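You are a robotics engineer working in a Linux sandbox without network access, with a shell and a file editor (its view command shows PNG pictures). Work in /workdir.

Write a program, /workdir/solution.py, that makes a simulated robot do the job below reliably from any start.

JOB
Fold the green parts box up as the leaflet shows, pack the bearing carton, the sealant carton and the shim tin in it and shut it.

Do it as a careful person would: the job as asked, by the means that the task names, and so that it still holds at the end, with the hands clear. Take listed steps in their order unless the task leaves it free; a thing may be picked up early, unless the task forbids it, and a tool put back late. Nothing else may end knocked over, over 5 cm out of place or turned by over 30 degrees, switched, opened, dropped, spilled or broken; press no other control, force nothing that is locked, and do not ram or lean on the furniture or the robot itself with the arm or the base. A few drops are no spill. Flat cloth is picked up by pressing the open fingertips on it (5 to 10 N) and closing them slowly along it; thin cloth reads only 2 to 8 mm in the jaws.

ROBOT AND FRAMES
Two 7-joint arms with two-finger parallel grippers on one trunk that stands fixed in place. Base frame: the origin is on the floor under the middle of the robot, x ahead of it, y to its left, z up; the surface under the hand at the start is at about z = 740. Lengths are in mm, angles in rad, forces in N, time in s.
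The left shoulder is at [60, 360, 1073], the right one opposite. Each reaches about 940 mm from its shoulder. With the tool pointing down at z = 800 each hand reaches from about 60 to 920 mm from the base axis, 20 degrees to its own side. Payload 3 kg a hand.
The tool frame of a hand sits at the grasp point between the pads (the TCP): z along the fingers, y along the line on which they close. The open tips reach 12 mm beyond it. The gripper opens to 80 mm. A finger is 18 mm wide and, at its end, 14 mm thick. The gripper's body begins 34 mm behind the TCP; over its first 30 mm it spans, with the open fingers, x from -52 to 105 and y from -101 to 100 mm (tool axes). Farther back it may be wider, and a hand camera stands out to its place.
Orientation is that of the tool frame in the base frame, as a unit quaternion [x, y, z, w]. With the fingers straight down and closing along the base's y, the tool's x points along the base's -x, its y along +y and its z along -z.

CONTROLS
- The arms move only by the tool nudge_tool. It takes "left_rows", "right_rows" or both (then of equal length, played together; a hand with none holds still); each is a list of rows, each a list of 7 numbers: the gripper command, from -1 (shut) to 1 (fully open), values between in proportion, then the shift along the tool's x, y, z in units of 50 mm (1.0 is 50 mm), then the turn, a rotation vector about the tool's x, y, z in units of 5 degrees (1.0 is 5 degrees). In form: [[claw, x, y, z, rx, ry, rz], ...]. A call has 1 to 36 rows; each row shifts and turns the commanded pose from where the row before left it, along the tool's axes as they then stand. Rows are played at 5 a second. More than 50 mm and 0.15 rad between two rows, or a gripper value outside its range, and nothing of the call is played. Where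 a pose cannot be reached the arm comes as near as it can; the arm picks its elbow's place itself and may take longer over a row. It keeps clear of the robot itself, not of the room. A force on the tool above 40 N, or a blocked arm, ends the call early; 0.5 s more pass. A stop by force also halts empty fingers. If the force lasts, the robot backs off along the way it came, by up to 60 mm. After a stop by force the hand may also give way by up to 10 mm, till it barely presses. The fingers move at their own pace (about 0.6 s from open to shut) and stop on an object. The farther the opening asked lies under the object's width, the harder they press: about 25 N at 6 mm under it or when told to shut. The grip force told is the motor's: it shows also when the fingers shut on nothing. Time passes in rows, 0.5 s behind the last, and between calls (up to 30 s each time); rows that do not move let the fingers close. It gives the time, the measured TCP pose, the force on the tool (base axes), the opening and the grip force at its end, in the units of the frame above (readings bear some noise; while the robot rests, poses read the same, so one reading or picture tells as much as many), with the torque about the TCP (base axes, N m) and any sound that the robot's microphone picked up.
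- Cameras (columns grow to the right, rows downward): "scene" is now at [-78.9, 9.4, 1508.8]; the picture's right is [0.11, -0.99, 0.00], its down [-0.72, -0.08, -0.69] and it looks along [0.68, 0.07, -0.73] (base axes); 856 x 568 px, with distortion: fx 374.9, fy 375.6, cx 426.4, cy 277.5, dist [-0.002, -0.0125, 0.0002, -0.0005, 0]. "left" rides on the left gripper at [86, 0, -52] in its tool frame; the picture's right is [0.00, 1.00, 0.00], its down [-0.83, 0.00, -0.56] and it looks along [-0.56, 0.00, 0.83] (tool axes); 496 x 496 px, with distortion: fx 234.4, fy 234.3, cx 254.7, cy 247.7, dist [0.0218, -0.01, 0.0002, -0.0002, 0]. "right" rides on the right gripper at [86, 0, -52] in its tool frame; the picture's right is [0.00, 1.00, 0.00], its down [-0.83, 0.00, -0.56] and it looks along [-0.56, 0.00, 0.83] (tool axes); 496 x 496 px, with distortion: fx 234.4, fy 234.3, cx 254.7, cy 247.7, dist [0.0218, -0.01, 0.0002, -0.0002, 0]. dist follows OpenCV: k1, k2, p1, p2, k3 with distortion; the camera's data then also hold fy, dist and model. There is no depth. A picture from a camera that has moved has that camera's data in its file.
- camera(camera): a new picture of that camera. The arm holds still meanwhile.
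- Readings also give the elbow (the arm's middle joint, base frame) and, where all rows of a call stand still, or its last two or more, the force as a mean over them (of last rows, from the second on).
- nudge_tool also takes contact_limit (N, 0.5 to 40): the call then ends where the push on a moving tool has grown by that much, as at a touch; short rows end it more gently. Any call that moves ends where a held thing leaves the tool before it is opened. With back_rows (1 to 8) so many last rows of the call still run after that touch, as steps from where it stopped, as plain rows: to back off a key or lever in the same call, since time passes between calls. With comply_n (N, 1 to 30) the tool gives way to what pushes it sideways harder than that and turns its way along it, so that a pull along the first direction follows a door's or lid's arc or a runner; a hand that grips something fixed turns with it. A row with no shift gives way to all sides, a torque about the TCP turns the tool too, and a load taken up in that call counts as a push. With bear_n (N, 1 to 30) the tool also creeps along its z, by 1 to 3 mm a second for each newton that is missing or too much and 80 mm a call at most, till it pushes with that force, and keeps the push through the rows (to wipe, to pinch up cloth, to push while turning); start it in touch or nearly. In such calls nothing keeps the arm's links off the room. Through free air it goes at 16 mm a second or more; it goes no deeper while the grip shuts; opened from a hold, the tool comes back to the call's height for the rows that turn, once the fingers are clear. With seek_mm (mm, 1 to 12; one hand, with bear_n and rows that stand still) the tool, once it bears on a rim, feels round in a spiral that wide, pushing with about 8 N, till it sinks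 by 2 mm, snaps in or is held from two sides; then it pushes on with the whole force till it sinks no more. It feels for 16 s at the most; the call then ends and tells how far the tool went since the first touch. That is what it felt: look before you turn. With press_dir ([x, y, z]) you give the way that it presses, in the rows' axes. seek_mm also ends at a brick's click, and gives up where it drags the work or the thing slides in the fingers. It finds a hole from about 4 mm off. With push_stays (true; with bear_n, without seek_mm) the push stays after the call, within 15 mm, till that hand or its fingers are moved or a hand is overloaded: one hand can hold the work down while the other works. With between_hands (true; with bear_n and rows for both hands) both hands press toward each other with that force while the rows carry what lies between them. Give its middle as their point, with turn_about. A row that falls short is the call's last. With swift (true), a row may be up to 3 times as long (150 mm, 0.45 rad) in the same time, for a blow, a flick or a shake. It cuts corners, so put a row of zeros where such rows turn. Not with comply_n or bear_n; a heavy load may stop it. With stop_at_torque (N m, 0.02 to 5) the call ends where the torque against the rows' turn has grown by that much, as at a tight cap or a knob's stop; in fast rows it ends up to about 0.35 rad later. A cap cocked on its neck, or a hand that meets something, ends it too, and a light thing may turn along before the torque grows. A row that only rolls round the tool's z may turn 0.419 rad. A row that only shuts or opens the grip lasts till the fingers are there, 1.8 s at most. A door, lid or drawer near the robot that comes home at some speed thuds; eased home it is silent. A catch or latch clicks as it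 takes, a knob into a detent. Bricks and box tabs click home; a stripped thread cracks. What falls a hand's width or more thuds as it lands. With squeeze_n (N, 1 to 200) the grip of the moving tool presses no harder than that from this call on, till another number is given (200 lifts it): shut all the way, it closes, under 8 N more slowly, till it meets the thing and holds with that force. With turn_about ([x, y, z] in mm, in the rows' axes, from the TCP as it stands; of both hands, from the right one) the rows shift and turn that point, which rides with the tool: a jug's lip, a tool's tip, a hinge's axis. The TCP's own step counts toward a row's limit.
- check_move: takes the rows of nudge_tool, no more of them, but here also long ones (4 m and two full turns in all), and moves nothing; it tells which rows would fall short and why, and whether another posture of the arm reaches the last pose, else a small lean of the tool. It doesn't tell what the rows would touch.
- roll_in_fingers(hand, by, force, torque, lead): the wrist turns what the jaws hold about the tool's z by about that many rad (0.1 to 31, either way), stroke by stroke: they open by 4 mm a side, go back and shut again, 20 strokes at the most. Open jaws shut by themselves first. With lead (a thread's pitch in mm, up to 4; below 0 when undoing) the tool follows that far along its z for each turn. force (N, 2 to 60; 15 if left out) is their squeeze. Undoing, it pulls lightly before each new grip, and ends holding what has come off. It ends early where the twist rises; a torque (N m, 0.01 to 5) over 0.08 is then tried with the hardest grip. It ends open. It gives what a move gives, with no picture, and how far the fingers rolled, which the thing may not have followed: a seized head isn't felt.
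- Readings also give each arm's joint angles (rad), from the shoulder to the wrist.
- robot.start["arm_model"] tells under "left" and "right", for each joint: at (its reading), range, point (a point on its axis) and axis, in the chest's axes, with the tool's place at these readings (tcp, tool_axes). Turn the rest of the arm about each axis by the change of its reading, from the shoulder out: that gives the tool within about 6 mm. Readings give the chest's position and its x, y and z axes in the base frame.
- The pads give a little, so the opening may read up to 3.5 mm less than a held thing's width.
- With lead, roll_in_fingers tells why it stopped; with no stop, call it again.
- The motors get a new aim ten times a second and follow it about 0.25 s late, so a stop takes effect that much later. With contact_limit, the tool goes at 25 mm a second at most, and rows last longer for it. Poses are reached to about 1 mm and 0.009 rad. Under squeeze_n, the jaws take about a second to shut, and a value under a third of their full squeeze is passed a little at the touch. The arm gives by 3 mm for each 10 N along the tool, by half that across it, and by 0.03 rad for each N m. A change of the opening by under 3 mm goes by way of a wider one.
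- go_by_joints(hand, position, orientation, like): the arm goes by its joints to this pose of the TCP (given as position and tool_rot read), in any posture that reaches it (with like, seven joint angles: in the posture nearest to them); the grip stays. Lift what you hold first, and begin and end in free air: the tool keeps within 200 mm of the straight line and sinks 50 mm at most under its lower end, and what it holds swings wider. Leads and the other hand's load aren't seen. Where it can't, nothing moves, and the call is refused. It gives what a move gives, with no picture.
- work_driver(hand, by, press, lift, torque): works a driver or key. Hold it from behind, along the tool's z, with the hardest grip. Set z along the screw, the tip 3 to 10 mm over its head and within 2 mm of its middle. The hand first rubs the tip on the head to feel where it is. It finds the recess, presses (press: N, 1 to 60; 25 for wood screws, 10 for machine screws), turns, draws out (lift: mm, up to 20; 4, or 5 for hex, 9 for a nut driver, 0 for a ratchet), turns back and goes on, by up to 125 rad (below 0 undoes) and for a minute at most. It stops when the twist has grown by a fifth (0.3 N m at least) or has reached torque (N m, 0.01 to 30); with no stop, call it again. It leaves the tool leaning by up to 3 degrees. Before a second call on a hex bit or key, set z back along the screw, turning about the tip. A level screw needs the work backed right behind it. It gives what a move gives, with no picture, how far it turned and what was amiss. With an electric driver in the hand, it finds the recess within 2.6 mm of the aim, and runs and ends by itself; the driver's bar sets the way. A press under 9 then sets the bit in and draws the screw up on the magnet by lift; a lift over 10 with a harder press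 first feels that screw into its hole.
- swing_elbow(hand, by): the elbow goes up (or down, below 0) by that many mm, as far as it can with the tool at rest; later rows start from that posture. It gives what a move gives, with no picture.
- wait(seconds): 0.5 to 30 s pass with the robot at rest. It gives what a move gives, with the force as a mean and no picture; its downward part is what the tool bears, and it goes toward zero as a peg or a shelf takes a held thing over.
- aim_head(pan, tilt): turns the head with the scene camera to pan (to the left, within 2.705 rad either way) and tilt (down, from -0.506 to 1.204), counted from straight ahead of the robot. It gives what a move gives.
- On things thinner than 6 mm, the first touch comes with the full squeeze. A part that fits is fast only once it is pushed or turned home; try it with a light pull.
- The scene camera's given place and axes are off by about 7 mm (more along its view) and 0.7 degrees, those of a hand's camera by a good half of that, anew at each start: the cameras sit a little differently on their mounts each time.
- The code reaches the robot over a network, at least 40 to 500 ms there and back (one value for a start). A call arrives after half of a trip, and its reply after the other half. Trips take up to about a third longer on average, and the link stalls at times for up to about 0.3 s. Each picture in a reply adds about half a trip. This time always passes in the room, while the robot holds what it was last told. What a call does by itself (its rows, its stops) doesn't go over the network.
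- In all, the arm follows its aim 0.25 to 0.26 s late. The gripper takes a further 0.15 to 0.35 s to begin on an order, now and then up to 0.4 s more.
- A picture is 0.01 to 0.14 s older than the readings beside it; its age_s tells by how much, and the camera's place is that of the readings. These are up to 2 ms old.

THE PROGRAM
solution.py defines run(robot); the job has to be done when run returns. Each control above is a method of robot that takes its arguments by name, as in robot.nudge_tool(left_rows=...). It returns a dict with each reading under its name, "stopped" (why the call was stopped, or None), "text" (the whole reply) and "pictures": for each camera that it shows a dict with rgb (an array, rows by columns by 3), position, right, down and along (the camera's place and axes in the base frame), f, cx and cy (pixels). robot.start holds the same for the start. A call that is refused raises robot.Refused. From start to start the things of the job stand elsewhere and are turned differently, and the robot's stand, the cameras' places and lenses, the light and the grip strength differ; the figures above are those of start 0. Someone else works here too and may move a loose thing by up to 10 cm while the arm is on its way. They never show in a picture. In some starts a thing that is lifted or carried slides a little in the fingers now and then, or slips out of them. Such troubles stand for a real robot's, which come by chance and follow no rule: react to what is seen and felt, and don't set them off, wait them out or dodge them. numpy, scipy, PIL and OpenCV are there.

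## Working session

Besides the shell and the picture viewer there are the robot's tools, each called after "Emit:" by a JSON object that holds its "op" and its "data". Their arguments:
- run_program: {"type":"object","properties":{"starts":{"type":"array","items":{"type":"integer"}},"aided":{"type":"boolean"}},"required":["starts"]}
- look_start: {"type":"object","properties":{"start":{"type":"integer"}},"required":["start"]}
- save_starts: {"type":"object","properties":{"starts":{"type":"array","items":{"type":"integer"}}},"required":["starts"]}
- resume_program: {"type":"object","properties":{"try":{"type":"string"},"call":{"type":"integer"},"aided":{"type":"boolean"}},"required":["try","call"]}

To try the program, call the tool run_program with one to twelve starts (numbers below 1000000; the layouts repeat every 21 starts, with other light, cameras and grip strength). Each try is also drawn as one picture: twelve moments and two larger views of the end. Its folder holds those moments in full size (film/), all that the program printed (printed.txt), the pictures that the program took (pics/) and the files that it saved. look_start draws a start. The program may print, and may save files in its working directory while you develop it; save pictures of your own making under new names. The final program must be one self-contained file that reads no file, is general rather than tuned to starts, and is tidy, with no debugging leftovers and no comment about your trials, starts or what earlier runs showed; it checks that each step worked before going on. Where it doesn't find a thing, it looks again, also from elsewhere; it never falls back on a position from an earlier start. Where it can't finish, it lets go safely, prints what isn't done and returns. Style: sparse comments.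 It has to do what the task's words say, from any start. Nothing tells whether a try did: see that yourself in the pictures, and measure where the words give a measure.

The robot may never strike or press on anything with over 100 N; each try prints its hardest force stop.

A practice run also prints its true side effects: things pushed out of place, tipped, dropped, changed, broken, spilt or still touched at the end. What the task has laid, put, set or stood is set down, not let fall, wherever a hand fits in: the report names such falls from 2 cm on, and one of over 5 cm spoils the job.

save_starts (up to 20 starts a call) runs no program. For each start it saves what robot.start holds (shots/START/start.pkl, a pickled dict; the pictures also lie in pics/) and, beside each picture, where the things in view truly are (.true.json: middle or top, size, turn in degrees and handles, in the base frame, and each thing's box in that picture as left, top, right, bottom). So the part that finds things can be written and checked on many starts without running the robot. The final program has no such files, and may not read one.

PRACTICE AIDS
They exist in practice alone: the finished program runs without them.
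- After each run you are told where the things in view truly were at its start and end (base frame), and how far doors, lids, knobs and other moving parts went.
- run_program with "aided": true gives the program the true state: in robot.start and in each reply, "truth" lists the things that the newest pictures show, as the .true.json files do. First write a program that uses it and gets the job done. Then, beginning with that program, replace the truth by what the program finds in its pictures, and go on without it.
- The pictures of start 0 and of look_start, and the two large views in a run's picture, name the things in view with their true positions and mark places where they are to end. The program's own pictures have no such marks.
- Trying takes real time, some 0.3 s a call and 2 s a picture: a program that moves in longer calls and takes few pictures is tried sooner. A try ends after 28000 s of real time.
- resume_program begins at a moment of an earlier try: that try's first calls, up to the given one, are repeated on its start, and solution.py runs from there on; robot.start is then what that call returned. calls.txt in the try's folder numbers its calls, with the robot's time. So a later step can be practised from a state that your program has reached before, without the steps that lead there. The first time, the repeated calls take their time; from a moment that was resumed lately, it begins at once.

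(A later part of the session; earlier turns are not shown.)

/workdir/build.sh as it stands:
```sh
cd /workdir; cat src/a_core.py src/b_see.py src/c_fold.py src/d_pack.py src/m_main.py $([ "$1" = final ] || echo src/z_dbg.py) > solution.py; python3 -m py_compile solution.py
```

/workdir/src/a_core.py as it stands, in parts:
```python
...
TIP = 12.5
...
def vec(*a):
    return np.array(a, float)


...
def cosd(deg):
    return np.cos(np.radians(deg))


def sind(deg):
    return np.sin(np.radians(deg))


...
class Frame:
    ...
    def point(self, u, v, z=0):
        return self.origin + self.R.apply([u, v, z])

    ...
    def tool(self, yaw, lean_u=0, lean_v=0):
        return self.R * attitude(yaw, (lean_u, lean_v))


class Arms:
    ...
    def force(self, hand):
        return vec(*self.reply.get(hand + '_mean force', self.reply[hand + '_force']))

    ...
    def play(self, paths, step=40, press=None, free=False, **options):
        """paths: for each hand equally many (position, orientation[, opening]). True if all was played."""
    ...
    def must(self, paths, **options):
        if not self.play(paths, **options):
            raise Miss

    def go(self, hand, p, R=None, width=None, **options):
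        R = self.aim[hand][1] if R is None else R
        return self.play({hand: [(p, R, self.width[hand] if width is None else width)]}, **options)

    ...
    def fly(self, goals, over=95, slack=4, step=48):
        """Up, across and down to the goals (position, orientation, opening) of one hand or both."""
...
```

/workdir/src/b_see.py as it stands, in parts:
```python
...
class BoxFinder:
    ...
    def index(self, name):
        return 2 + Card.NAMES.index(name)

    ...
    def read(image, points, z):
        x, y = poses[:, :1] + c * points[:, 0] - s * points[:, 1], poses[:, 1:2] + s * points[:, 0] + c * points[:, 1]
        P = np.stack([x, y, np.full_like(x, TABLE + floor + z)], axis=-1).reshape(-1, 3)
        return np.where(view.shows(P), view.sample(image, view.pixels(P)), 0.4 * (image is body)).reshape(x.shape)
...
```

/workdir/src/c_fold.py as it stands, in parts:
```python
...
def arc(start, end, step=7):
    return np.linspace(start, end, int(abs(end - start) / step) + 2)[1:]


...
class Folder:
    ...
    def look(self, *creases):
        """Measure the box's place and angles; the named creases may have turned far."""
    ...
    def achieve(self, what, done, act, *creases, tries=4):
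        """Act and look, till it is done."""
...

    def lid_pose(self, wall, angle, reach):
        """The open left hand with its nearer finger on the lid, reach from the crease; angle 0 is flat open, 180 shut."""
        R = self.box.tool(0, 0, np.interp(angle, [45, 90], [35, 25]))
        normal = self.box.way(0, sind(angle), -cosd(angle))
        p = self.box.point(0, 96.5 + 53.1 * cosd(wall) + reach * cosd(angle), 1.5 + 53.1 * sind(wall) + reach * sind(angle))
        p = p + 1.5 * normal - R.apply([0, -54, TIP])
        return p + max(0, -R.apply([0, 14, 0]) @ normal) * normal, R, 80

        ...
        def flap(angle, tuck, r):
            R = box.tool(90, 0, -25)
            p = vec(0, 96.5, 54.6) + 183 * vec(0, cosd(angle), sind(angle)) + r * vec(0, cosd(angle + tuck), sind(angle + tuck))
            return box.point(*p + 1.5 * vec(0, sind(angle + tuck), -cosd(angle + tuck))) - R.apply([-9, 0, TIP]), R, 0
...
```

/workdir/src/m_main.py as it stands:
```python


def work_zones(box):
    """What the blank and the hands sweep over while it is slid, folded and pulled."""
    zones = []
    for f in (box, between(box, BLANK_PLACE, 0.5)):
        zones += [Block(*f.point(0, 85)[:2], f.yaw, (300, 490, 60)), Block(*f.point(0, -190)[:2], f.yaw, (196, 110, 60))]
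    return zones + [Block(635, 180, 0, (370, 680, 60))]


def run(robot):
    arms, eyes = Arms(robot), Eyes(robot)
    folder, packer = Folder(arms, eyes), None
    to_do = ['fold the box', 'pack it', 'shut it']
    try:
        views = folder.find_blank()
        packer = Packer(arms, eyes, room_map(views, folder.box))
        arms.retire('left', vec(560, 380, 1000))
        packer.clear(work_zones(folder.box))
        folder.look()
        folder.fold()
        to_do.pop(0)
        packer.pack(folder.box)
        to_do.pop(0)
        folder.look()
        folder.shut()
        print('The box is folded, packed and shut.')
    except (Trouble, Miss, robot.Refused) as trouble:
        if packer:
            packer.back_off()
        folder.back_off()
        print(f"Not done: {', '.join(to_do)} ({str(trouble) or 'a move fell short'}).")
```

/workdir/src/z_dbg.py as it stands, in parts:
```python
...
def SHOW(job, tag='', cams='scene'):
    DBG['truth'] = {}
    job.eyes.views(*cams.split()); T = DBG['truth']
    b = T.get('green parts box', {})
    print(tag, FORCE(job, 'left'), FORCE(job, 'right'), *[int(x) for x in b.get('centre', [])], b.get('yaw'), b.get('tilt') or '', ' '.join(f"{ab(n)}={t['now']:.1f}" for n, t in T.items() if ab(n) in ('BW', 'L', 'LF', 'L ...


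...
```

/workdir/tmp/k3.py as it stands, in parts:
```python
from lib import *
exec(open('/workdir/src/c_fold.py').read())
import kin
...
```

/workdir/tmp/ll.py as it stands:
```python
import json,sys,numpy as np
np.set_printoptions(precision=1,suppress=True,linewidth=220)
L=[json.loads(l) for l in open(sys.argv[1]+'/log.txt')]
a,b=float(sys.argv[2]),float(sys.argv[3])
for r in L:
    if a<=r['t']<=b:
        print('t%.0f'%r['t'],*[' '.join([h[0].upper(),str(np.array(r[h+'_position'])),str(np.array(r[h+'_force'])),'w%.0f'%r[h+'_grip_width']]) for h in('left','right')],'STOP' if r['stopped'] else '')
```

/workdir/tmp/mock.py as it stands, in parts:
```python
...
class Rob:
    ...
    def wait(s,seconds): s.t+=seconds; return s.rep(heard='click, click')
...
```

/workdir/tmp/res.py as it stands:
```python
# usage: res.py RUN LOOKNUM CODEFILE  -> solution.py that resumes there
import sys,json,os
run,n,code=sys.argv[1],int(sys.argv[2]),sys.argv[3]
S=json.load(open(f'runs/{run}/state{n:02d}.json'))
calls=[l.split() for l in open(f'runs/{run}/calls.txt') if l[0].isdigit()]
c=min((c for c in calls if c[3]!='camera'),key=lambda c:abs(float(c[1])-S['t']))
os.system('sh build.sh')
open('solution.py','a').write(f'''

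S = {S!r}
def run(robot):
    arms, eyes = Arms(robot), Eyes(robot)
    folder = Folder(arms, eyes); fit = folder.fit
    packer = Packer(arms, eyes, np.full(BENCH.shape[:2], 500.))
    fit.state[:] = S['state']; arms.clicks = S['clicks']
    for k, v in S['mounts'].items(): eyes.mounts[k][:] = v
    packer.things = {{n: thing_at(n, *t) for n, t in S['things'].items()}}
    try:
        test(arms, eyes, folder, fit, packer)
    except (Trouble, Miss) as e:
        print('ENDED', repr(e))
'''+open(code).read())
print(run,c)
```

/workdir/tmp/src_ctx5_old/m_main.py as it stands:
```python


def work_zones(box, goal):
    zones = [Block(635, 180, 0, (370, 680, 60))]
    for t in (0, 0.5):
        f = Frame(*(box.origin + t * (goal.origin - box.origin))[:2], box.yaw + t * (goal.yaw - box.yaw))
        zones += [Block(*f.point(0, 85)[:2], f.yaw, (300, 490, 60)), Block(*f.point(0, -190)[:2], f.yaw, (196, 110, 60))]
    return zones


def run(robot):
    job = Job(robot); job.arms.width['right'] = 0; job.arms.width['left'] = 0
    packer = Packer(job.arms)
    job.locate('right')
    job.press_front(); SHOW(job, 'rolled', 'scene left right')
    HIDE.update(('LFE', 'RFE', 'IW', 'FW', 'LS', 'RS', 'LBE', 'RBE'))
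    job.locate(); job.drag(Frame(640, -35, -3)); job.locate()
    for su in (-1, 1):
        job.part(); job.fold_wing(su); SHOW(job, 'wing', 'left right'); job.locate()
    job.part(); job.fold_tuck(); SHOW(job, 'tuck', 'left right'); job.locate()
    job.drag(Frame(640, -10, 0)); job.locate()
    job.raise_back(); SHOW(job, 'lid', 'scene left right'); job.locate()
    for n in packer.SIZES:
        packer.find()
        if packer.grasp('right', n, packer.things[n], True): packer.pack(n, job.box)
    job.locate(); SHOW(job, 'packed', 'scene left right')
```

```bash
cd /workdir && python3 - <<'E'
s=open('src/c_fold.py').read()
a=s.index("    def lid_pose(self")
new='''    def on_lid(self, angle, reach=None):
        """The open left hand with its nearer finger on the lid; angle 0 is flat open, 180 shut."""
        wall = min(angle - max(self.fit['lid'], 0) - 6, 90) if angle < 140 else 90
        near = np.interp(angle, [150, 156, 162], [82.5, 78, 84]) / cosd(min(180 - angle, 89))
        reach = reach or min(np.interp(angle, [75, 100], [172, 155]), near)
        R = self.box.tool(0, 0, np.interp(angle, [45, 90], [35, 25]))
        normal = self.box.way(0, sind(angle), -cosd(angle))
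        p = self.box.point(0, 96.5 + 53.1 * cosd(wall) + reach * cosd(angle), 1.5 + 53.1 * sind(wall) + reach * sind(angle))
        return p + (1.5 + max(0, -R.apply([0, 14, 0]) @ normal)) * normal - R.apply([0, -54, TIP]), R, 80

    def on_tuck(self, angle, tuck, reach):
        """The shut right fingers on the lid's flap."""
        R, way = self.box.tool(90, 0, -25), angle + tuck
        p = vec(0, 96.5, 54.6) + 183 * vec(0, cosd(angle), sind(angle)) + reach * vec(0, cosd(way), sind(way)) + 1.5 * vec(0, sind(way), -cosd(way))
        return self.box.point(*p) - R.apply([-9, 0, TIP]), R, 0

    def shut_lid(self):
        """The left hand swings the lid over and ends with a finger behind the back wall; the right tucks the flap in."""
        box, arms, fit, lid = self.box, self.arms, self.fit, self.on_lid
        start, aside = np.clip(fit['back'] + fit['lid'] - 12, 25, 150), (box.point(0, -185, 110), box.tool(90, 0, -25), 0)
        arms.fly({'right': aside})
        arms.fly({'left': lid(start, 235 if start < 100 else None)}, 300)
        arms.play({'left': [lid(a) for a in (start, *arc(start, max(start, 110), 5))]}, step=15)
        arms.must({'left': [lid(a) for a in arc(max(start, 110), 162, 2)]}, contact_limit=8)
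        SHOW(self, '  18', 'right')
        for tuck in TUCK:
            arms.play({'right': [self.on_tuck(162, a, 32) for a in arc(-10, tuck, 8)]}, contact_limit=10)
            SHOW(self, '  flap', 'right')
            angles = arc(162, 169, 1)
            arms.play({'left': [lid(a) for a in angles], 'right': [self.on_tuck(a, tuck, np.interp(a, [162, 169], [32, 20])) for a in angles]})
            SHOW(self, '  in', 'right')
            arms.play({'right': [aside]}, step=15)
            SHOW(self, '  free', 'right')
            # A flap that has missed lies on the front wall and stops the lid short.
            if arms.play({'left': [lid(a) for a in arc(169, 182, 1)]}, contact_limit=9):
                arms.wait(10)
                SHOW(self, '  shut', 'right')
                if arms.force('left')[2] < 6.5:
                    break
            arms.play({'left': [lid(a) for a in arc(178, 162, 4)]})
        p, R = arms.aim['left']
        arms.play({'left': [(p + box.way(0, 20, 80), R), (p + box.way(0, 150, 190), R)]}, step=20, free=True)
        fit['back'], fit['lid'], fit['flap'] = 89, 92, 87

    def shut(self):
        self.achieve('shutting the lid', lambda: self.fit['back'] + self.fit['lid'] > 175, self.shut_lid, 'lid', tries=3)


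TUCK = [111, 116, 121]
'''
open('src/c_fold.py','w').write(s[:a]+new)
E
cat > tmp/e5.py <<'E'
def test(arms, eyes, folder, fit, packer):
    TUCK[:] = [60, 111]
    folder.shut_lid()
    folder.look('lid')
    arms.wait(30); arms.wait(30)
    SHOW(folder, 'later', 'right')
E
python3 tmp/res.py 049_start18 3 tmp/e5.py
```

```text
049_start18 ['478', '1244.6', 's', 'nudge_tool']
```

Emit:
{"op": "resume_program", "data": {"try": "049_start18", "call": 478, "aided": true}}

```text
start 18: the program ran to its end; ended at 1404 s after 32 calls; force stops 0; side effects: none; picture: runs/052_start18/film.png
truly, at the start (base frame, mm): green parts box middle [662.0, 396.0, 741.0], turned -1.0 degrees; bearing carton middle [882.0, -38.0, 749.0], turned 172.0 degrees; green parts box inside top [662.0, 397.0, 743.0], turned -1.0 degrees; sealant carton middle [604.0, -45.0, 750.0], turned -19.0 degrees; shim tin middle [777.0, 24.0, 749.0], turned -44.0 degrees; green parts box left front ear middle [543.0, 275.0, 741.0], turned to -0.0 degrees (shut 90.0, open 0.0); green parts box left side middle [544.0, 397.0, 741.0], turned to 0.0 degrees (shut 90.0, open 0.0); green parts box front wall middle [661.0, 272.0, 741.0], turned to -0.0 degrees (shut 90.0, open 0.0); green parts box wall top middle [660.0, 243.0, 741.0], turned to -0.0 degrees (shut 90.0, open 0.0); green parts box left back ear middle [546.0, 520.0, 741.0], turned to 0.0 degrees (shut 90.0, open 0.0); green parts box inner wall middle [660.0, 213.0, 741.0], turned to -0.0 degrees (shut 90.0, open 0.0); green parts box back wall middle [664.0, 519.0, 741.0], turned to -0.0 degrees (shut 90.0, open 0.0); green parts box right front ear middle [779.0, 271.0, 741.0], turned to -0.0 degrees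 (shut 90.0, open 0.0); green parts box right side middle [781.0, 394.0, 741.0], turned to 0.0 degrees (shut 90.0, open 0.0)
truly, at the end (base frame, mm): green parts box middle [641.0, -37.0, 741.0], turned -3.0 degrees; green parts box lid flap middle [637.0, -120.0, 817.0], turned to 89.3 degrees (shut 90.0, open 0.0); green parts box left lid wing middle [554.0, -30.0, 797.0], turned to 87.7 degrees (shut 90.0, open 0.0); green parts box wall top middle [636.0, -131.0, 795.0], turned to 78.3 degrees (shut 90.0, open 0.0); green parts box lid middle [642.0, -26.0, 817.0], turned to 79.5 degrees (shut 90.0, open 0.0); green parts box left side middle [550.0, -32.0, 768.0], turned to 89.3 degrees (shut 90.0, open 0.0); green parts box left back ear middle [584.0, 60.0, 768.0], turned to 89.4 degrees (shut 90.0, open 0.0); green parts box inner wall middle [637.0, -127.0, 770.0], turned to 100.7 degrees (shut 90.0, open 0.0); green parts box front wall middle [636.0, -134.0, 768.0], turned to 89.6 degrees (shut 90.0, open 0.0); green parts box back wall middle [647.0, 61.0, 768.0], turned to 86.4 degrees (shut 90.0, open 0.0); selector rail middle [576.0, -475.0, 759.0], turned -90.0 degrees; selector rail middle [620.0, -475.0, 759.0], turned -90.0 degrees
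truly, parts that move: green parts box left front ear turns from 90 (shut) to 0 (open) degrees: -0 at the start, -0 to -0 on the way, -0 at the end; green parts box left side turns from 90 (shut) to 0 (open) degrees: 0 at the start, 0 to 89.3 on the way, 89.3 at the end; green parts box front wall turns from 90 (shut) to 0 (open) degrees: -0 at the start, -0 to 89.6 on the way, 89.6 at the end; green parts box wall top turns from 90 (shut) to 0 (open) degrees: -0 at the start, -0 to 78.4 on the way, 78.3 at the end; green parts box left back ear turns from 90 (shut) to 0 (open) degrees: 0 at the start, 0 to 90 on the way, 89.4 at the end; green parts box inner wall turns from 90 (shut) to 0 (open) degrees: -0 at the start, -0 to 100.7 on the way, 100.7 at the end; green parts box back wall turns from 90 (shut) to 0 (open) degrees: -0 at the start, -0 to 90.5 on the way, 86.4 at the end; green parts box right front ear turns from 90 (shut) to 0 (open) degrees: -0 at the start, -0 to -0 on the way, -0 at the end
  18 [-0.1  0.7 -0.6] [ 0.2 -0.7  0.3] 641 -35 741 -3.0  BW=90.5 L=70.0 LF=43.8 RLW=95.9 LLW=87.6
  flap [-0.6  0.7 -0.3] [-0.3 -0.7  0.1] 641 -35 741 -3.0  LF=57.0 BW=88.1 L=73.7 RLW=95.9 LLW=87.6
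  in [0.1 2.  0.7] [ 0.3 -2.  -1. ] 641 -35 741 -3.0  LF=55.1 BW=87.2 L=81.2 RLW=95.9 LLW=87.8
  free [-0.3 -0.   0.7] [ 0.  -0.3  0.4] 641 -35 741 -3.0  BW=88.2 L=80.1 LF=44.4 RLW=95.9 LLW=87.8
  shut [-1.8  0.8  8.5] [ 0. -0. -0.] 641 -36 741 -3.0  BW=88.5 L=89.1 LF=24.7 RLW=95.9 LLW=87.9
  flap [ 0.2  2.3 -0.4] [-1.2 -3.5  0.9] 642 -37 741 -3.0  LF=105.0 BW=85.8 L=75.2 RLW=95.8 LLW=87.6
  in [-0.4  1.7  5.9] [ 0.5 -1.7 -0.9] 642 -37 741 -3.0  LF=100.6 BW=86.3 L=79.1 RLW=95.4 LLW=87.7
  free [0.7 1.6 3.8] [0.4 0.3 0.6] 642 -37 741 -3.0  BW=86.4 L=79.5 LF=89.3 RLW=95.4 LLW=87.7
t1325 L1 q0.87 [641.4 -37.8  -3.4] err [ 0.4 -0.8 -0.4] BW=84/86 L=81/80 LBE=85/89 RBE=84/89
later [-0.  0.  0.] [ 0.  -0.1  0. ] 641 -37 741 -3.0  LF=89.3 LLW=87.7 L=79.5 BW=86.4 RLW=95.4
```

```bash
cd /workdir && python3 - <<'E'
s=open('src/c_fold.py').read()
s=s.replace("self.on_tuck(162, a, 32) for a in arc(-10, tuck, 8)","self.on_tuck(162, a, np.interp(a, [60, 100], [32, 27])) for a in arc(-10, tuck, 8)")
s=s.replace('''            angles = arc(162, 169, 1)
            arms.play({'left': [lid(a) for a in angles], 'right': [self.on_tuck(a, tuck, np.interp(a, [162, 169], [32, 20])) for a in angles]})
''','''            shares = np.linspace(0, 1, 10)[1:]
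            arms.play({'left': [lid(162 + 11 * t) for t in shares], 'right': [self.on_tuck(162 + 7 * t, tuck, 27 - 5 * t) for t in shares]})
''').replace("arc(169, 182, 1)","arc(173, 182, 1)").replace("TUCK = [111, 116, 121]","TUCK = [110, 114, 118]")
open('src/c_fold.py','w').write(s)
E
cat > tmp/e5.py <<'E'
def test(arms, eyes, folder, fit, packer):
    TUCK[:] = [60, 114]
    folder.shut_lid()
    folder.look('lid')
    arms.wait(30); arms.wait(30)
    SHOW(folder, 'later', 'right')
E
python3 tmp/res.py 049_start18 3 tmp/e5.py
```

```text
049_start18 ['478', '1244.6', 's', 'nudge_tool']
```

Emit:
{"op": "resume_program", "data": {"try": "049_start18", "call": 478, "aided": true}}

```text
start 18: the program ran to its end; ended at 1394 s after 30 calls; force stops 0; side effects: none; picture: runs/053_start18/film.png
truly, at the start (base frame, mm): green parts box middle [662.0, 396.0, 741.0], turned -1.0 degrees; bearing carton middle [882.0, -38.0, 749.0], turned 172.0 degrees; green parts box inside top [662.0, 397.0, 743.0], turned -1.0 degrees; sealant carton middle [604.0, -45.0, 750.0], turned -19.0 degrees; shim tin middle [777.0, 24.0, 749.0], turned -44.0 degrees; green parts box left front ear middle [543.0, 275.0, 741.0], turned to -0.0 degrees (shut 90.0, open 0.0); green parts box left side middle [544.0, 397.0, 741.0], turned to 0.0 degrees (shut 90.0, open 0.0); green parts box front wall middle [661.0, 272.0, 741.0], turned to -0.0 degrees (shut 90.0, open 0.0); green parts box wall top middle [660.0, 243.0, 741.0], turned to -0.0 degrees (shut 90.0, open 0.0); green parts box left back ear middle [546.0, 520.0, 741.0], turned to 0.0 degrees (shut 90.0, open 0.0); green parts box inner wall middle [660.0, 213.0, 741.0], turned to -0.0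 degrees (shut 90.0, open 0.0); green parts box back wall middle [664.0, 519.0, 741.0], turned to -0.0 degrees (shut 90.0, open 0.0); green parts box right front ear middle [779.0, 271.0, 741.0], turned to -0.0 degrees (shut 90.0, open 0.0); green parts box right side middle [781.0, 394.0, 741.0], turned to 0.0 degrees (shut 90.0, open 0.0)
truly, at the end (base frame, mm): green parts box wall top middle [636.0, -130.0, 795.0], turned to 78.4 degrees (shut 90.0, open 0.0); green parts box left lid wing middle [554.0, -28.0, 773.0], turned to 88.0 degrees (shut 90.0, open 0.0); green parts box left side middle [549.0, -32.0, 768.0], turned to 89.3 degrees (shut 90.0, open 0.0); green parts box left back ear middle [583.0, 60.0, 768.0], turned to 89.5 degrees (shut 90.0, open 0.0); green parts box lid flap middle [637.0, -122.0, 772.0], turned to 87.2 degrees (shut 90.0, open 0.0); green parts box inner wall middle [636.0, -126.0, 770.0], turned to 100.7 degrees (shut 90.0, open 0.0); green parts box front wall middle [636.0, -133.0, 768.0], turned to 89.6 degrees (shut 90.0, open 0.0); green parts box lid middle [641.0, -30.0, 794.0], turned to 92.5 degrees (shut 90.0, open 0.0); green parts box back wall middle [646.0, 61.0, 768.0], turned to 87.7 degrees (shut 90.0, open 0.0); green parts box right side middle [733.0, -41.0, 768.0], turned to 89.3 degrees (shut 90.0, open 0.0); selector rail middle [576.0, -475.0, 759.0], turned -90.0 degrees; selector rail middle [620.0, -475.0, 759.0], turned -90.0 degrees
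truly, parts that move: green parts box left front ear turns from 90 (shut) to 0 (open) degrees: -0 at the start, -0 to -0 on the way, -0 at the end; green parts box left side turns from 90 (shut) to 0 (open) degrees: 0 at the start, 0 to 89.3 on the way, 89.3 at the end; green parts box front wall turns from 90 (shut) to 0 (open) degrees: -0 at the start, -0 to 89.6 on the way, 89.6 at the end; green parts box wall top turns from 90 (shut) to 0 (open) degrees: -0 at the start, -0 to 78.4 on the way, 78.4 at the end; green parts box left back ear turns from 90 (shut) to 0 (open) degrees: 0 at the start, 0 to 90 on the way, 89.5 at the end; green parts box inner wall turns from 90 (shut) to 0 (open) degrees: -0 at the start, -0 to 100.7 on the way, 100.7 at the end; green parts box back wall turns from 90 (shut) to 0 (open) degrees: -0 at the start, -0 to 90.5 on the way, 87.7 at the end; green parts box right front ear turns from 90 (shut) to 0 (open) degrees: -0 at the start, -0 to -0 on the way, -0 at the end
  18 [-0.3  1.2  0.1] [ 0.2 -0.7  0.3] 641 -36 741 -3.0  BW=90.5 L=70.2 LF=43.8 RLW=95.9 LLW=87.6
  flap [-1.5  0.6  0.6] [-0.6 -0.9  0.2] 641 -36 741 -3.0  LF=56.7 BW=87.5 L=74.2 RLW=95.9 LLW=87.6
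  in [1.2 0.1 1.9] [-0.3 -0.3  0. ] 641 -36 741 -3.0  LF=44.3 BW=88.7 L=83.6 RLW=95.9 LLW=87.8
  free [0.  0.  0.5] [-0.   0.3 -0.5] 641 -36 741 -3.0  BW=88.9 L=83.5 LF=44.3 RLW=95.9 LLW=87.8
  flap [-0.1  4.   0.9] [-1.1 -4.6 -0.1] 641 -36 741 -3.0  LF=104.4 BW=85.9 L=75.5 RLW=95.9 LLW=87.6
  in [-1.6  2.8  8.8] [-0.7 -3.5 -2.1] 641 -35 741 -3.0  LF=99.4 BW=86.8 L=83.3 RLW=95.2 LLW=87.8
  free [1.3 2.2 2.5] [-0.6 -0.6  0.5] 641 -36 741 -3.0  BW=87.1 L=85.4 RLW=95.2 LLW=87.8 LF=91.5
t1314 L1 q0.82 [640.8 -36.5  -3.2] err [-0.2  0.5 -0.2] BW=88/88 L=88/92
later [-0.  0.  0.] [-0.  -0.1  0.1] 641 -37 741 -3.0  LLW=88.0 LF=87.2 L=92.5 BW=87.7 RLW=95.1
```

```bash
cd /workdir && python3 tmp/ll.py runs/053_start18 1270 1308 | cut -c1-220; python3 - <<'E'
import json
for run in ('053','050','052'):
  for l in open(f'/workdir/runs/{run}_start18/log.txt'):
    r=json.loads(l)
    if r['stopped'] or r.get('heard'): print(run,r['t'], (r['stopped'] or '')[:100], r.get('heard'))
E
python3 tmp/ll.py runs/050_start18 1283 1303
```

```text
t1275 L [644.3  33.4 813.9] [-1.5  0.7  0.6] w80 R [ 634.4 -150.7  839.5] [-0.6 -0.9  0.2] w0 
t1278 L [644.2  32.2 799.7] [1.2 0.  1.9] w80 R [ 634.2 -147.1  822.4] [-0.3 -0.3  0. ] w0 
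t1281 L [643.9  32.1 799.7] [0.  0.  0.5] w80 R [ 630.  -220.2  851.1] [ 0.   0.3 -0.5] w0 
t1284 L [644.9  32.1 793.7] [-0.5  0.7  2.1] w80 R [ 630.2 -220.2  851.1] [0.2 0.3 0. ] w0 STOP
t1286 L [644.   32.7 813.1] [ 0.  -0.3  0.1] w80 R [ 630.2 -220.1  851.1] [ 0.  -0.1  0.1] w0 
t1293 L [644.   33.9 813.8] [0.1 4.  0.9] w80 R [ 636.  -126.   832.6] [-1.3 -4.5 -0.1] w0 
t1296 L [644.8  33.7 802.6] [-1.4  2.9  8.8] w80 R [ 636.1 -130.5  815.3] [-0.9 -3.5 -2.1] w0 
t1299 L [644.5  33.  799.7] [1.4 2.1 2.5] w80 R [ 630.4 -220.4  851.5] [-0.6 -0.6  0.5] w0 
t1302 L [643.8  31.7 790.2] [ 0.3  1.1 -0.3] w80 R [ 630.7 -220.4  851.5] [0.4 0.1 0.6] w0 STOP
t1304 L [644.2  32.6 814.6] [-0.7  0.5 -0.5] w80 R [ 630.7 -220.4  851.5] [0.2 0.9 0.8] w0 
t1308 L [ 653.3  182.6 1004.4] [ 0.7 -0.5 -0.8] w80 R [ 630.8 -220.4  851.4] [-0.2  0.4  0.1] w0 
053 1284.4 stopped in row 10 (left hand): the force on the tool changed by as much as was asked; the commanded  None
053 1302.2 stopped in row 10 (left hand): the force on the tool changed by as much as was asked; the commanded  None
052 1312.8 stopped in row 6 (left hand): the force on the tool changed by as much as was asked; the commanded p None
t1284 L [644.7  33.8 806.7] [-0.4  1.3  5.8] w80 R [ 634.5 -132.7  817.4] [-0.4 -2.5 -0.3] w0 
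t1286 L [644.5  34.1 806.1] [-0.5  1.6  4.5] w80 R [ 632.7 -157.4  846.4] [-0.3  0.1 -0.5] w0 
t1290 L [644.2  32.5 788.1] [-1.   1.6  4.1] w80 R [ 632.6 -157.3  846.5] [ 0.1 -0.3  0.9] w0 
t1302 L [644.2  32.5 787.9] [0.2 0.8 2.5] w80 R [ 632.6 -157.3  846.5] [-0.5 -0.5  0.2] w0 
t1303 L [645.6  52.3 866.9] [ 1.2 -0.1 -0.5] w80 R [ 632.8 -157.6  846.3] [-0.3  0.6  0.2] w0 
```

```bash
cd /workdir && python3 - <<'E'
s=open('src/c_fold.py').read()
a=s.index("            SHOW(self, '  free', 'right')"); b=s.index("        p, R = arms.aim['left']\n        arms.play({'left': [(p + box.way(0, 20, 80)")
s=s[:a]+'''            down = any(arms.go('left', *lid(182), step=1.5, contact_limit=12) for _ in range(3))
            arms.wait(10)
            SHOW(self, '  shut', 'right')
            # A flap that has missed lies on the front wall and holds the lid up.
            if down and arms.force('left')[2] < 6.5:
                break
            arms.play({'left': [lid(a) for a in arc(178, 162, 4)]})
'''+s[b:]
s=s.replace("            SHOW(self, '  flap', 'right')\n","").replace("        SHOW(self, '  18', 'right')\n","")
s=s.replace("for tuck in TUCK:","for tuck in (110, 114, 118):").replace("\n\nTUCK = [110, 114, 118]\n","").replace("self.fit['lid'] > 175","self.fit['lid'] > 173")
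open('src/c_fold.py','w').write(s)
E
tail -32 src/c_fold.py; sh build.sh; GAP=1 python3 tmp/mock.py 2 | tail; free -m | head -2
```

```text
        """The shut right fingers on the lid's flap."""
        R, way = self.box.tool(90, 0, -25), angle + tuck
        p = vec(0, 96.5, 54.6) + 183 * vec(0, cosd(angle), sind(angle)) + reach * vec(0, cosd(way), sind(way)) + 1.5 * vec(0, sind(way), -cosd(way))
        return self.box.point(*p) - R.apply([-9, 0, TIP]), R, 0

    def shut_lid(self):
        """The left hand swings the lid over and ends with a finger behind the back wall; the right tucks the flap in."""
        box, arms, fit, lid = self.box, self.arms, self.fit, self.on_lid
        start, aside = np.clip(fit['back'] + fit['lid'] - 12, 25, 150), (box.point(0, -185, 110), box.tool(90, 0, -25), 0)
        arms.fly({'right': aside})
        arms.fly({'left': lid(start, 235 if start < 100 else None)}, 300)
        arms.play({'left': [lid(a) for a in (start, *arc(start, max(start, 110), 5))]}, step=15)
        arms.must({'left': [lid(a) for a in arc(max(start, 110), 162, 2)]}, contact_limit=8)
        for tuck in (110, 114, 118):
            arms.play({'right': [self.on_tuck(162, a, np.interp(a, [60, 100], [32, 27])) for a in arc(-10, tuck, 8)]}, contact_limit=10)
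            shares = np.linspace(0, 1, 10)[1:]
            arms.play({'left': [lid(162 + 11 * t) for t in shares], 'right': [self.on_tuck(162 + 7 * t, tuck, 27 - 5 * t) for t in shares]})
            SHOW(self, '  in', 'right')
            arms.play({'right': [aside]}, step=15)
            down = any(arms.go('left', *lid(182), step=1.5, contact_limit=12) for _ in range(3))
            arms.wait(10)
            SHOW(self, '  shut', 'right')
            # A flap that has missed lies on the front wall and holds the lid up.
            if down and arms.force('left')[2] < 6.5:
                break
            arms.play({'left': [lid(a) for a in arc(178, 162, 4)]})
        p, R = arms.aim['left']
        arms.play({'left': [(p + box.way(0, 20, 80), R), (p + box.way(0, 150, 190), R)]}, step=20, free=True)
        fit['back'], fit['lid'], fit['flap'] = 89, 92, 87

    def shut(self):
        self.achieve('shutting the lid', lambda: self.fit['back'] + self.fit['lid'] > 173, self.shut_lid, 'lid', tries=3)
2 The box is folded, packed and shut.
    273 809 74s ['ra0', 'ra0', 'ra0', 'ri0'] []
('prise', 'lift_flap', 'fold_flap') 17 53 2 [795.4 148.7 752.5] [606.2  81.3 758. ]
('bear_along', 'prise', 'lift_flap') 17 54 0 [795.4 148.7 752.5] [606.2  81.3 758. ]
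('raise_front', 'fold', 'run') 13 105 9 [639.6 180.6 754. ] [633.5  49.  843.3]
('fold_tuck', 'fold', 'run') 17 197 8 [657.4 297.1 783.4] [648.1 156.9 758. ]
               total        used        free      shared  buff/cache   available
Mem:            3987         285        3634          13         288        3701
```

Emit:
{"op": "run_program", "data": {"starts": [0,1,2,4,5,6,7,8], "aided": true}}

```text
start 0: the program ran to its end; ended at 937 s after 402 calls; force stops 0; side effects: none; picture: runs/054_start0/film.png
truly, at the start (base frame, mm): green parts box middle [683.0, 203.0, 741.0], turned -16.0 degrees; bearing carton middle [581.0, -30.0, 749.0], turned 120.0 degrees; green parts box inside top [684.0, 205.0, 743.0], turned -16.0 degrees; sealant carton middle [765.0, -95.0, 750.0], turned -109.0 degrees; shim tin middle [614.0, -155.0, 749.0], turned 31.0 degrees; green parts box left side middle [570.0, 235.0, 741.0], turned to 0.0 degrees (shut 90.0, open 0.0); green parts box left back ear middle [603.0, 353.0, 741.0], turned to 0.0 degrees (shut 90.0, open 0.0); green parts box left front ear middle [536.0, 118.0, 741.0], turned to -0.0 degrees (shut 90.0, open 0.0); green parts box inner wall middle [633.0, 28.0, 741.0], turned to -0.0 degrees (shut 90.0, open 0.0); green parts box back wall middle [717.0, 322.0, 741.0], turned to -0.0 degrees (shut 90.0, open 0.0); green parts box left lid wing middle [647.0, 468.0, 741.0], turned to 0.0 degrees (shut 90.0, open 0.0); green parts box wall top middle [641.0, 56.0, 741.0], turned to -0.0 degrees (shut 90.0, open 0.0); green parts box front wall middle [649.0, 85.0, 741.0], turned to -0.0 degrees (shut 90.0, open 0.0); green parts box right front ear middle [763.0, 53.0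, 741.0], turned to -0.0 degrees (shut 90.0, open 0.0); green parts box lid middle [749.0, 435.0, 741.0], turned to 0.0 degrees (shut 90.0, open 0.0); selector rail middle [664.0, -525.0, 759.0], turned -90.0 degrees
truly, at the end (base frame, mm): green parts box wall top middle [651.0, -128.0, 795.0], turned to 75.7 degrees (shut 90.0, open 0.0); green parts box left lid wing middle [563.0, -31.0, 773.0], turned to 88.0 degrees (shut 90.0, open 0.0); green parts box left side middle [559.0, -35.0, 768.0], turned to 89.3 degrees (shut 90.0, open 0.0); green parts box lid flap middle [651.0, -120.0, 772.0], turned to 87.3 degrees (shut 90.0, open 0.0); green parts box left back ear middle [589.0, 58.0, 768.0], turned to 89.9 degrees (shut 90.0, open 0.0); green parts box inner wall middle [651.0, -125.0, 770.0], turned to 103.3 degrees (shut 90.0, open 0.0); green parts box lid middle [651.0, -28.0, 794.0], turned to 92.4 degrees (shut 90.0, open 0.0); green parts box front wall middle [651.0, -132.0, 768.0], turned to 89.7 degrees (shut 90.0, open 0.0); green parts box back wall middle [651.0, 63.0, 768.0], turned to 87.6 degrees (shut 90.0, open 0.0); green parts box right side middle [743.0, -35.0, 768.0], turned to 89.3 degrees (shut 90.0, open 0.0)
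truly, parts that move: green parts box left side turns from 90 (shut) to 0 (open) degrees: 0 at the start, 0 to 147.5 on the way, 89.3 at the end; green parts box left back ear turns from 90 (shut) to 0 (open) degrees: 0 at the start, -30.9 to 141.1 on the way, 89.9 at the end; green parts box left front ear turns from 90 (shut) to 0 (open) degrees: -0 at the start, -29.6 to 142.8 on the way, 89.6 at the end; green parts box inner wall turns from 90 (shut) to 0 (open) degrees: -0 at the start, -0.1 to 122 on the way, 103.3 at the end; green parts box back wall turns from 90 (shut) to 0 (open) degrees: -0 at the start, -1.4 to 90.5 on the way, 87.6 at the end; green parts box left lid wing turns from 90 (shut) to 0 (open) degrees: 0 at the start, 0 to 148 on the way, 88 at the end; green parts box wall top turns from 90 (shut) to 0 (open) degrees: -0 at the start, -0.4 to 80.4 on the way, 75.7 at the end; green parts box front wall turns from 90 (shut) to 0 (open) degrees: -0 at the start, -0.1 to 91.6 on the way, 89.7 at the end
t12 L1 q0.97 [684.1 203.7 -16. ] err [1.1 0.7 0. ] 
  mounts [2.31, 0.93, 2.45, 0.57, -0.09, -0.27] [2.63, 1.95, 6.78, -0.32, 0.29, -0.35]
t39 take bear right [582.3 -30.2 760.5] lean [-0. -0.] 51.7
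  brought True [ 696.  -246.   760.5]
  off shim tin [-6.1  2.8 -0. ]
t60 take shim right None 79.8
t75 take seal right [765.7 -93.9 760.5] lean [-0. -0.] 31.6
  brought True [ 612.  -234.   760.5]
t102 take shim right [ 712.3 -179.6  760.5] lean [-0. -0.] 52.2
  brought True [ 792.  -246.   760.5]
t125 L2 q0.98 [684.2 203.6 -16. ] err [ 1.2  0.6 -0. ] 
t144 L3 q0.98 [637.2 130.6  -2.5] err [ 0.2  0.6 -0.5] 
t203 L4 q0.96 [638.8 129.6   0.9] err [ 0.8  0.6 -0.1] LS=87/87
t264 L5 q0.92 [635.8 130.2   2.5] err [ 0.8  1.2 -0.5] RS=86/86
t317 L6 q0.94 [634.1 129.5   2.9] err [ 1.1  0.5 -0.1] LBE=80/81 RBE=82/84
t376 L7 q0.91 [634.6 129.8   3.1] err [0.6 0.8 0.1] LFE=80/82 RFE=82/83
t422 L8 q0.93 [634.6 130.3   3. ] err [0.6 1.3 0. ] FW=36/37
  lean 19 z767.8 w9.0 0  lean 22 z764.9 w9.0 0  lean 29 z764.7 w9.0 0  lean 35 z764.0 w9.2 0  lean 35 z763.5 w9.3 0  lean 34 z763.0 w9.5 0  ! t489 heard: click, click
t502 L9 q0.94 [634.3 128.5   2.9] err [ 0.3  0.5 -0.1] IW=100/100
t527 L10 q0.93 [640.8 -34.   -2.9] err [0.8 1.  0.1] 
t587 L11 q0.89 [659.7 -37.6   1.1] err [0.7 0.4 0.1] LLW=88/87
t609 L12 q0.91 [641.  -33.4  -3.1] err [ 1.   0.6 -0.1] WT=80/76
t667 L13 q0.88 [651.2 -31.6   0. ] err [0.2 0.4 0. ] WT=80/76 RLW=88/87
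t721 L14 q0.88 [650.  -33.6  -0. ] err [ 1.   0.4 -0. ] WT=80/76 LF=63/63
t768 L15 q0.83 [651.9 -32.9  -0. ] err [ 0.9  1.1 -0. ] WT=80/76 BW=33/31 L=0/3 LF=45/44
t802 take seal right [ 612.7 -233.6  760.5] lean [-0. -0.] 31.6
  brought True [691.9 -32.9 763.5]
t831 take bear right [ 695.9 -245.   760.5] lean [-0. -0.] 51.6
  brought True [622.9  -2.9 763.5]
t858 take shim right [ 793.1 -245.5  760.5] lean [-0. -0.] 52.0
  brought True [622.9 -68.9 763.5]
t879 L16 q0.84 [652.1 -32.8  -0. ] err [ 1.1  1.2 -0. ] WT=80/76
  in [0.3 1.8 7.3] [-0.3 -3.3 -1.9] 651 -35 741 0.0  LF=102.3 BW=86.6 L=81.4 RLW=87.4
  shut [-0.3 -0.1  3.3] [-0.  0. -0.] 651 -35 741 0.0  BW=87.7 L=92.4 RLW=88.0 LLW=88.0
t936 L17 q0.91 [652.9 -34.3  -0.2] err [ 1.9  0.7 -0.2] WT=80/76 BW=89/88 L=91/92 LBE=85/90
The box is folded, packed and shut.

start 1: the program ran to its end; ended at 1080 s after 461 calls; force stops 1, the hardest at 40 N; side effects: none; picture: runs/054_start1/film.png
truly, at the start (base frame, mm): green parts box middle [653.0, 104.0, 741.0], turned -15.0 degrees; bearing carton middle [791.0, -126.0, 749.0], turned -171.0 degrees; green parts box inside top [653.0, 105.0, 743.0], turned -15.0 degrees; sealant carton middle [621.0, -254.0, 750.0], turned -156.0 degrees; shim tin middle [682.0, -146.0, 749.0], turned -31.0 degrees; green parts box left back ear middle [571.0, 253.0, 741.0], turned to 0.0 degrees (shut 90.0, open 0.0); green parts box back wall middle [685.0, 222.0, 741.0], turned to -0.0 degrees (shut 90.0, open 0.0); green parts box left side middle [539.0, 135.0, 741.0], turned to 0.0 degrees (shut 90.0, open 0.0); green parts box left lid wing middle [613.0, 368.0, 741.0], turned to 0.0 degrees (shut 90.0, open 0.0); green parts box lid middle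 [716.0, 336.0, 741.0], turned to 0.0 degrees (shut 90.0, open 0.0); green parts box right back ear middle [799.0, 191.0, 741.0], turned to 0.0 degrees (shut 90.0, open 0.0); green parts box right side middle [767.0, 72.0, 741.0], turned to 0.0 degrees (shut 90.0, open 0.0); green parts box left front ear middle [506.0, 17.0, 741.0], turned to -0.0 degrees (shut 90.0, open 0.0); green parts box right lid wing middle [821.0, 311.0, 741.0], turned to 0.0 degrees (shut 90.0, open 0.0); green parts box front wall middle [620.0, -15.0, 741.0], turned to -0.0 degrees (shut 90.0, open 0.0); green parts box lid flap middle [746.0, 446.0, 741.0], turned to 0.0 degrees (shut 90.0, open 0.0)
truly, at the end (base frame, mm): green parts box middle [654.0, -32.0, 741.0], turned 1.0 degrees; green parts box wall top middle [656.0, -126.0, 795.0], turned to 75.5 degrees (shut 90.0, open 0.0); green parts box left lid wing middle [567.0, -31.0, 777.0], turned to 87.9 degrees (shut 90.0, open 0.0); green parts box left side middle [562.0, -34.0, 768.0], turned to 89.1 degrees (shut 90.0, open 0.0); green parts box lid flap middle [656.0, -118.0, 779.0], turned to 88.9 degrees (shut 90.0, open 0.0); green parts box lid middle [654.0, -25.0, 798.0], turned to 90.4 degrees (shut 90.0, open 0.0); green parts box inner wall middle [656.0, -122.0, 770.0], turned to 103.5 degrees (shut 90.0, open 0.0); green parts box left back ear middle [590.0, 60.0, 768.0], turned to 89.7 degrees (shut 90.0, open 0.0); green parts box front wall middle [656.0, -129.0, 768.0], turned to 89.7 degrees (shut 90.0, open 0.0); green parts box back wall middle [653.0, 65.0, 768.0], turned to 87.5 degrees (shut 90.0, open 0.0); green parts box right side middle [746.0, -31.0, 768.0], turned to 89.1 degrees (shut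 90.0, open 0.0)
truly, parts that move: green parts box left back ear turns from 90 (shut) to 0 (open) degrees: 0 at the start, -31 to 139.4 on the way, 89.7 at the end; green parts box back wall turns from 90 (shut) to 0 (open) degrees: -0 at the start, -1.1 to 90.5 on the way, 87.5 at the end; green parts box left side turns from 90 (shut) to 0 (open) degrees: 0 at the start, 0 to 147.6 on the way, 89.1 at the end; green parts box left lid wing turns from 90 (shut) to 0 (open) degrees: 0 at the start, 0 to 147.5 on the way, 87.9 at the end; green parts box lid turns from 90 (shut) to 0 (open) degrees: 0 at the start, -0.2 to 90.4 on the way, 90.4 at the end; green parts box right back ear turns from 90 (shut) to 0 (open) degrees: 0 at the start, -28.6 to 147.5 on the way, 89.7 at the end; green parts box right side turns from 90 (shut) to 0 (open) degrees: 0 at the start, 0 to 147.2 on the way, 89.1 at the end; green parts box left front ear turns from 90 (shut) to 0 (open) degrees: -0 at the start, -30 to 142.1 on the way, 89.6 at the end
e bear right [ 789.6 -126.6  760.5] lean [-0. -0.] 51.4
  brought True [ 720.  -210.   760.5]
t94 L2 q0.97 [653.3 104.7 -15.7] err [ 1.3  0.7 -0.7] 
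  MISS [('place_blank', 741), ('achieve', 646), ('carry', 731), ('fly', 211)]
t107 L3 q0.96 [653.2 104.7 -15.7] err [ 1.2  0.7 -0.7] 
t123 L4 q0.96 [640.6 130.4  -2.7] err [ 0.6  0.4 -0.7] 
t181 L5 q0.95 [641.9 128.8   1. ] err [ 0.9 -0.2 -0. ] LS=87/87
t243 L6 q0.91 [638.3 128.9   2.5] err [ 1.3  0.9 -0.5] RS=87/86
t296 L7 q0.91 [635.1 128.7   3.4] err [ 1.1  0.7 -0.6] LBE=80/80 RBE=84/85
t360 L8 q0.90 [635.2 128.6   3.4] err [ 1.2  0.6 -0.6] LFE=79/82 RFE=82/83
t407 L9 q0.91 [635.8 128.7   3.4] err [ 0.8 -0.3 -0.6] FW=30/30 WT=17/22 IW=16/10
  lean 19 z770.9 w8.6 0  lean 25 z770.7 w8.7 0  ! t463 stopped in row 5 (right hand): the force on the tool passed its limit at 40 N (the readings are from after the stop); the commanded pose is now the me
  lean 2 z765.6 w8.7 0  lean 28 z765.2 w8.9 0  lean 33 z765.0 w8.9 0  lean 36 z764.8 w8.9 0t495 L10 q0.87 [637.2 132.3   3.8] err [ 0.2  0.3 -0.2] WT=30/37 IW=80/72 LFE=90/85 RFE=90/85
  FIX inner
  lean 17 z771.0 w8.7 0  lean 26 z770.0 w8.8 0  lean 25 z766.1 w8.8 0  lean 30 z764.4 w9.3 0  lean 33 z763.9 w9.3 0  lean 36 z763.2 w9.1 0  ! t562 heard: click, click
t573 L11 q0.93 [637.1 133.8   3.7] err [ 0.1 -0.2 -0.3] IW=100/100
t600 L12 q0.87 [638.7 -34.2  -3.1] err [ 0.7  0.8 -0.1] 
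t662 L13 q0.87 [646.1 -36.2  -1.3] err [ 0.1 -0.2 -0.3] LLW=7/8
t727 L14 q0.86 [670.7 -40.1   3.7] err [ 0.7 -0.1 -0.3] LLW=87/87
t747 L15 q0.87 [640.9 -33.1  -3.3] err [ 0.9 -0.1 -0.3] WT=80/76
t809 L16 q0.86 [654.8 -30.5   1. ] err [ 0.8 -0.5  0. ] WT=80/76 RLW=86/86
t862 L17 q0.89 [653.8 -31.1   0.9] err [ 0.8 -0.1 -0.1] WT=80/76 LF=66/65
t908 L18 q0.85 [655.6 -31.2   0.8] err [ 1.6 -1.2 -0.2] WT=80/76 BW=25/26 L=8/8 LF=42/43
t941 take seal right [ 620.2 -254.   760.5] lean [-0. -0.] 31.3
  brought True [695.6 -30.6 763.5]
t972 take bear right [ 719.  -209.5  760.5] lean [-0. -0.] 51.4
  brought True [626.2  -1.6 763.5]
t1000 take shim right [ 789.7 -245.3  760.5] lean [-0. -0.] 52.2
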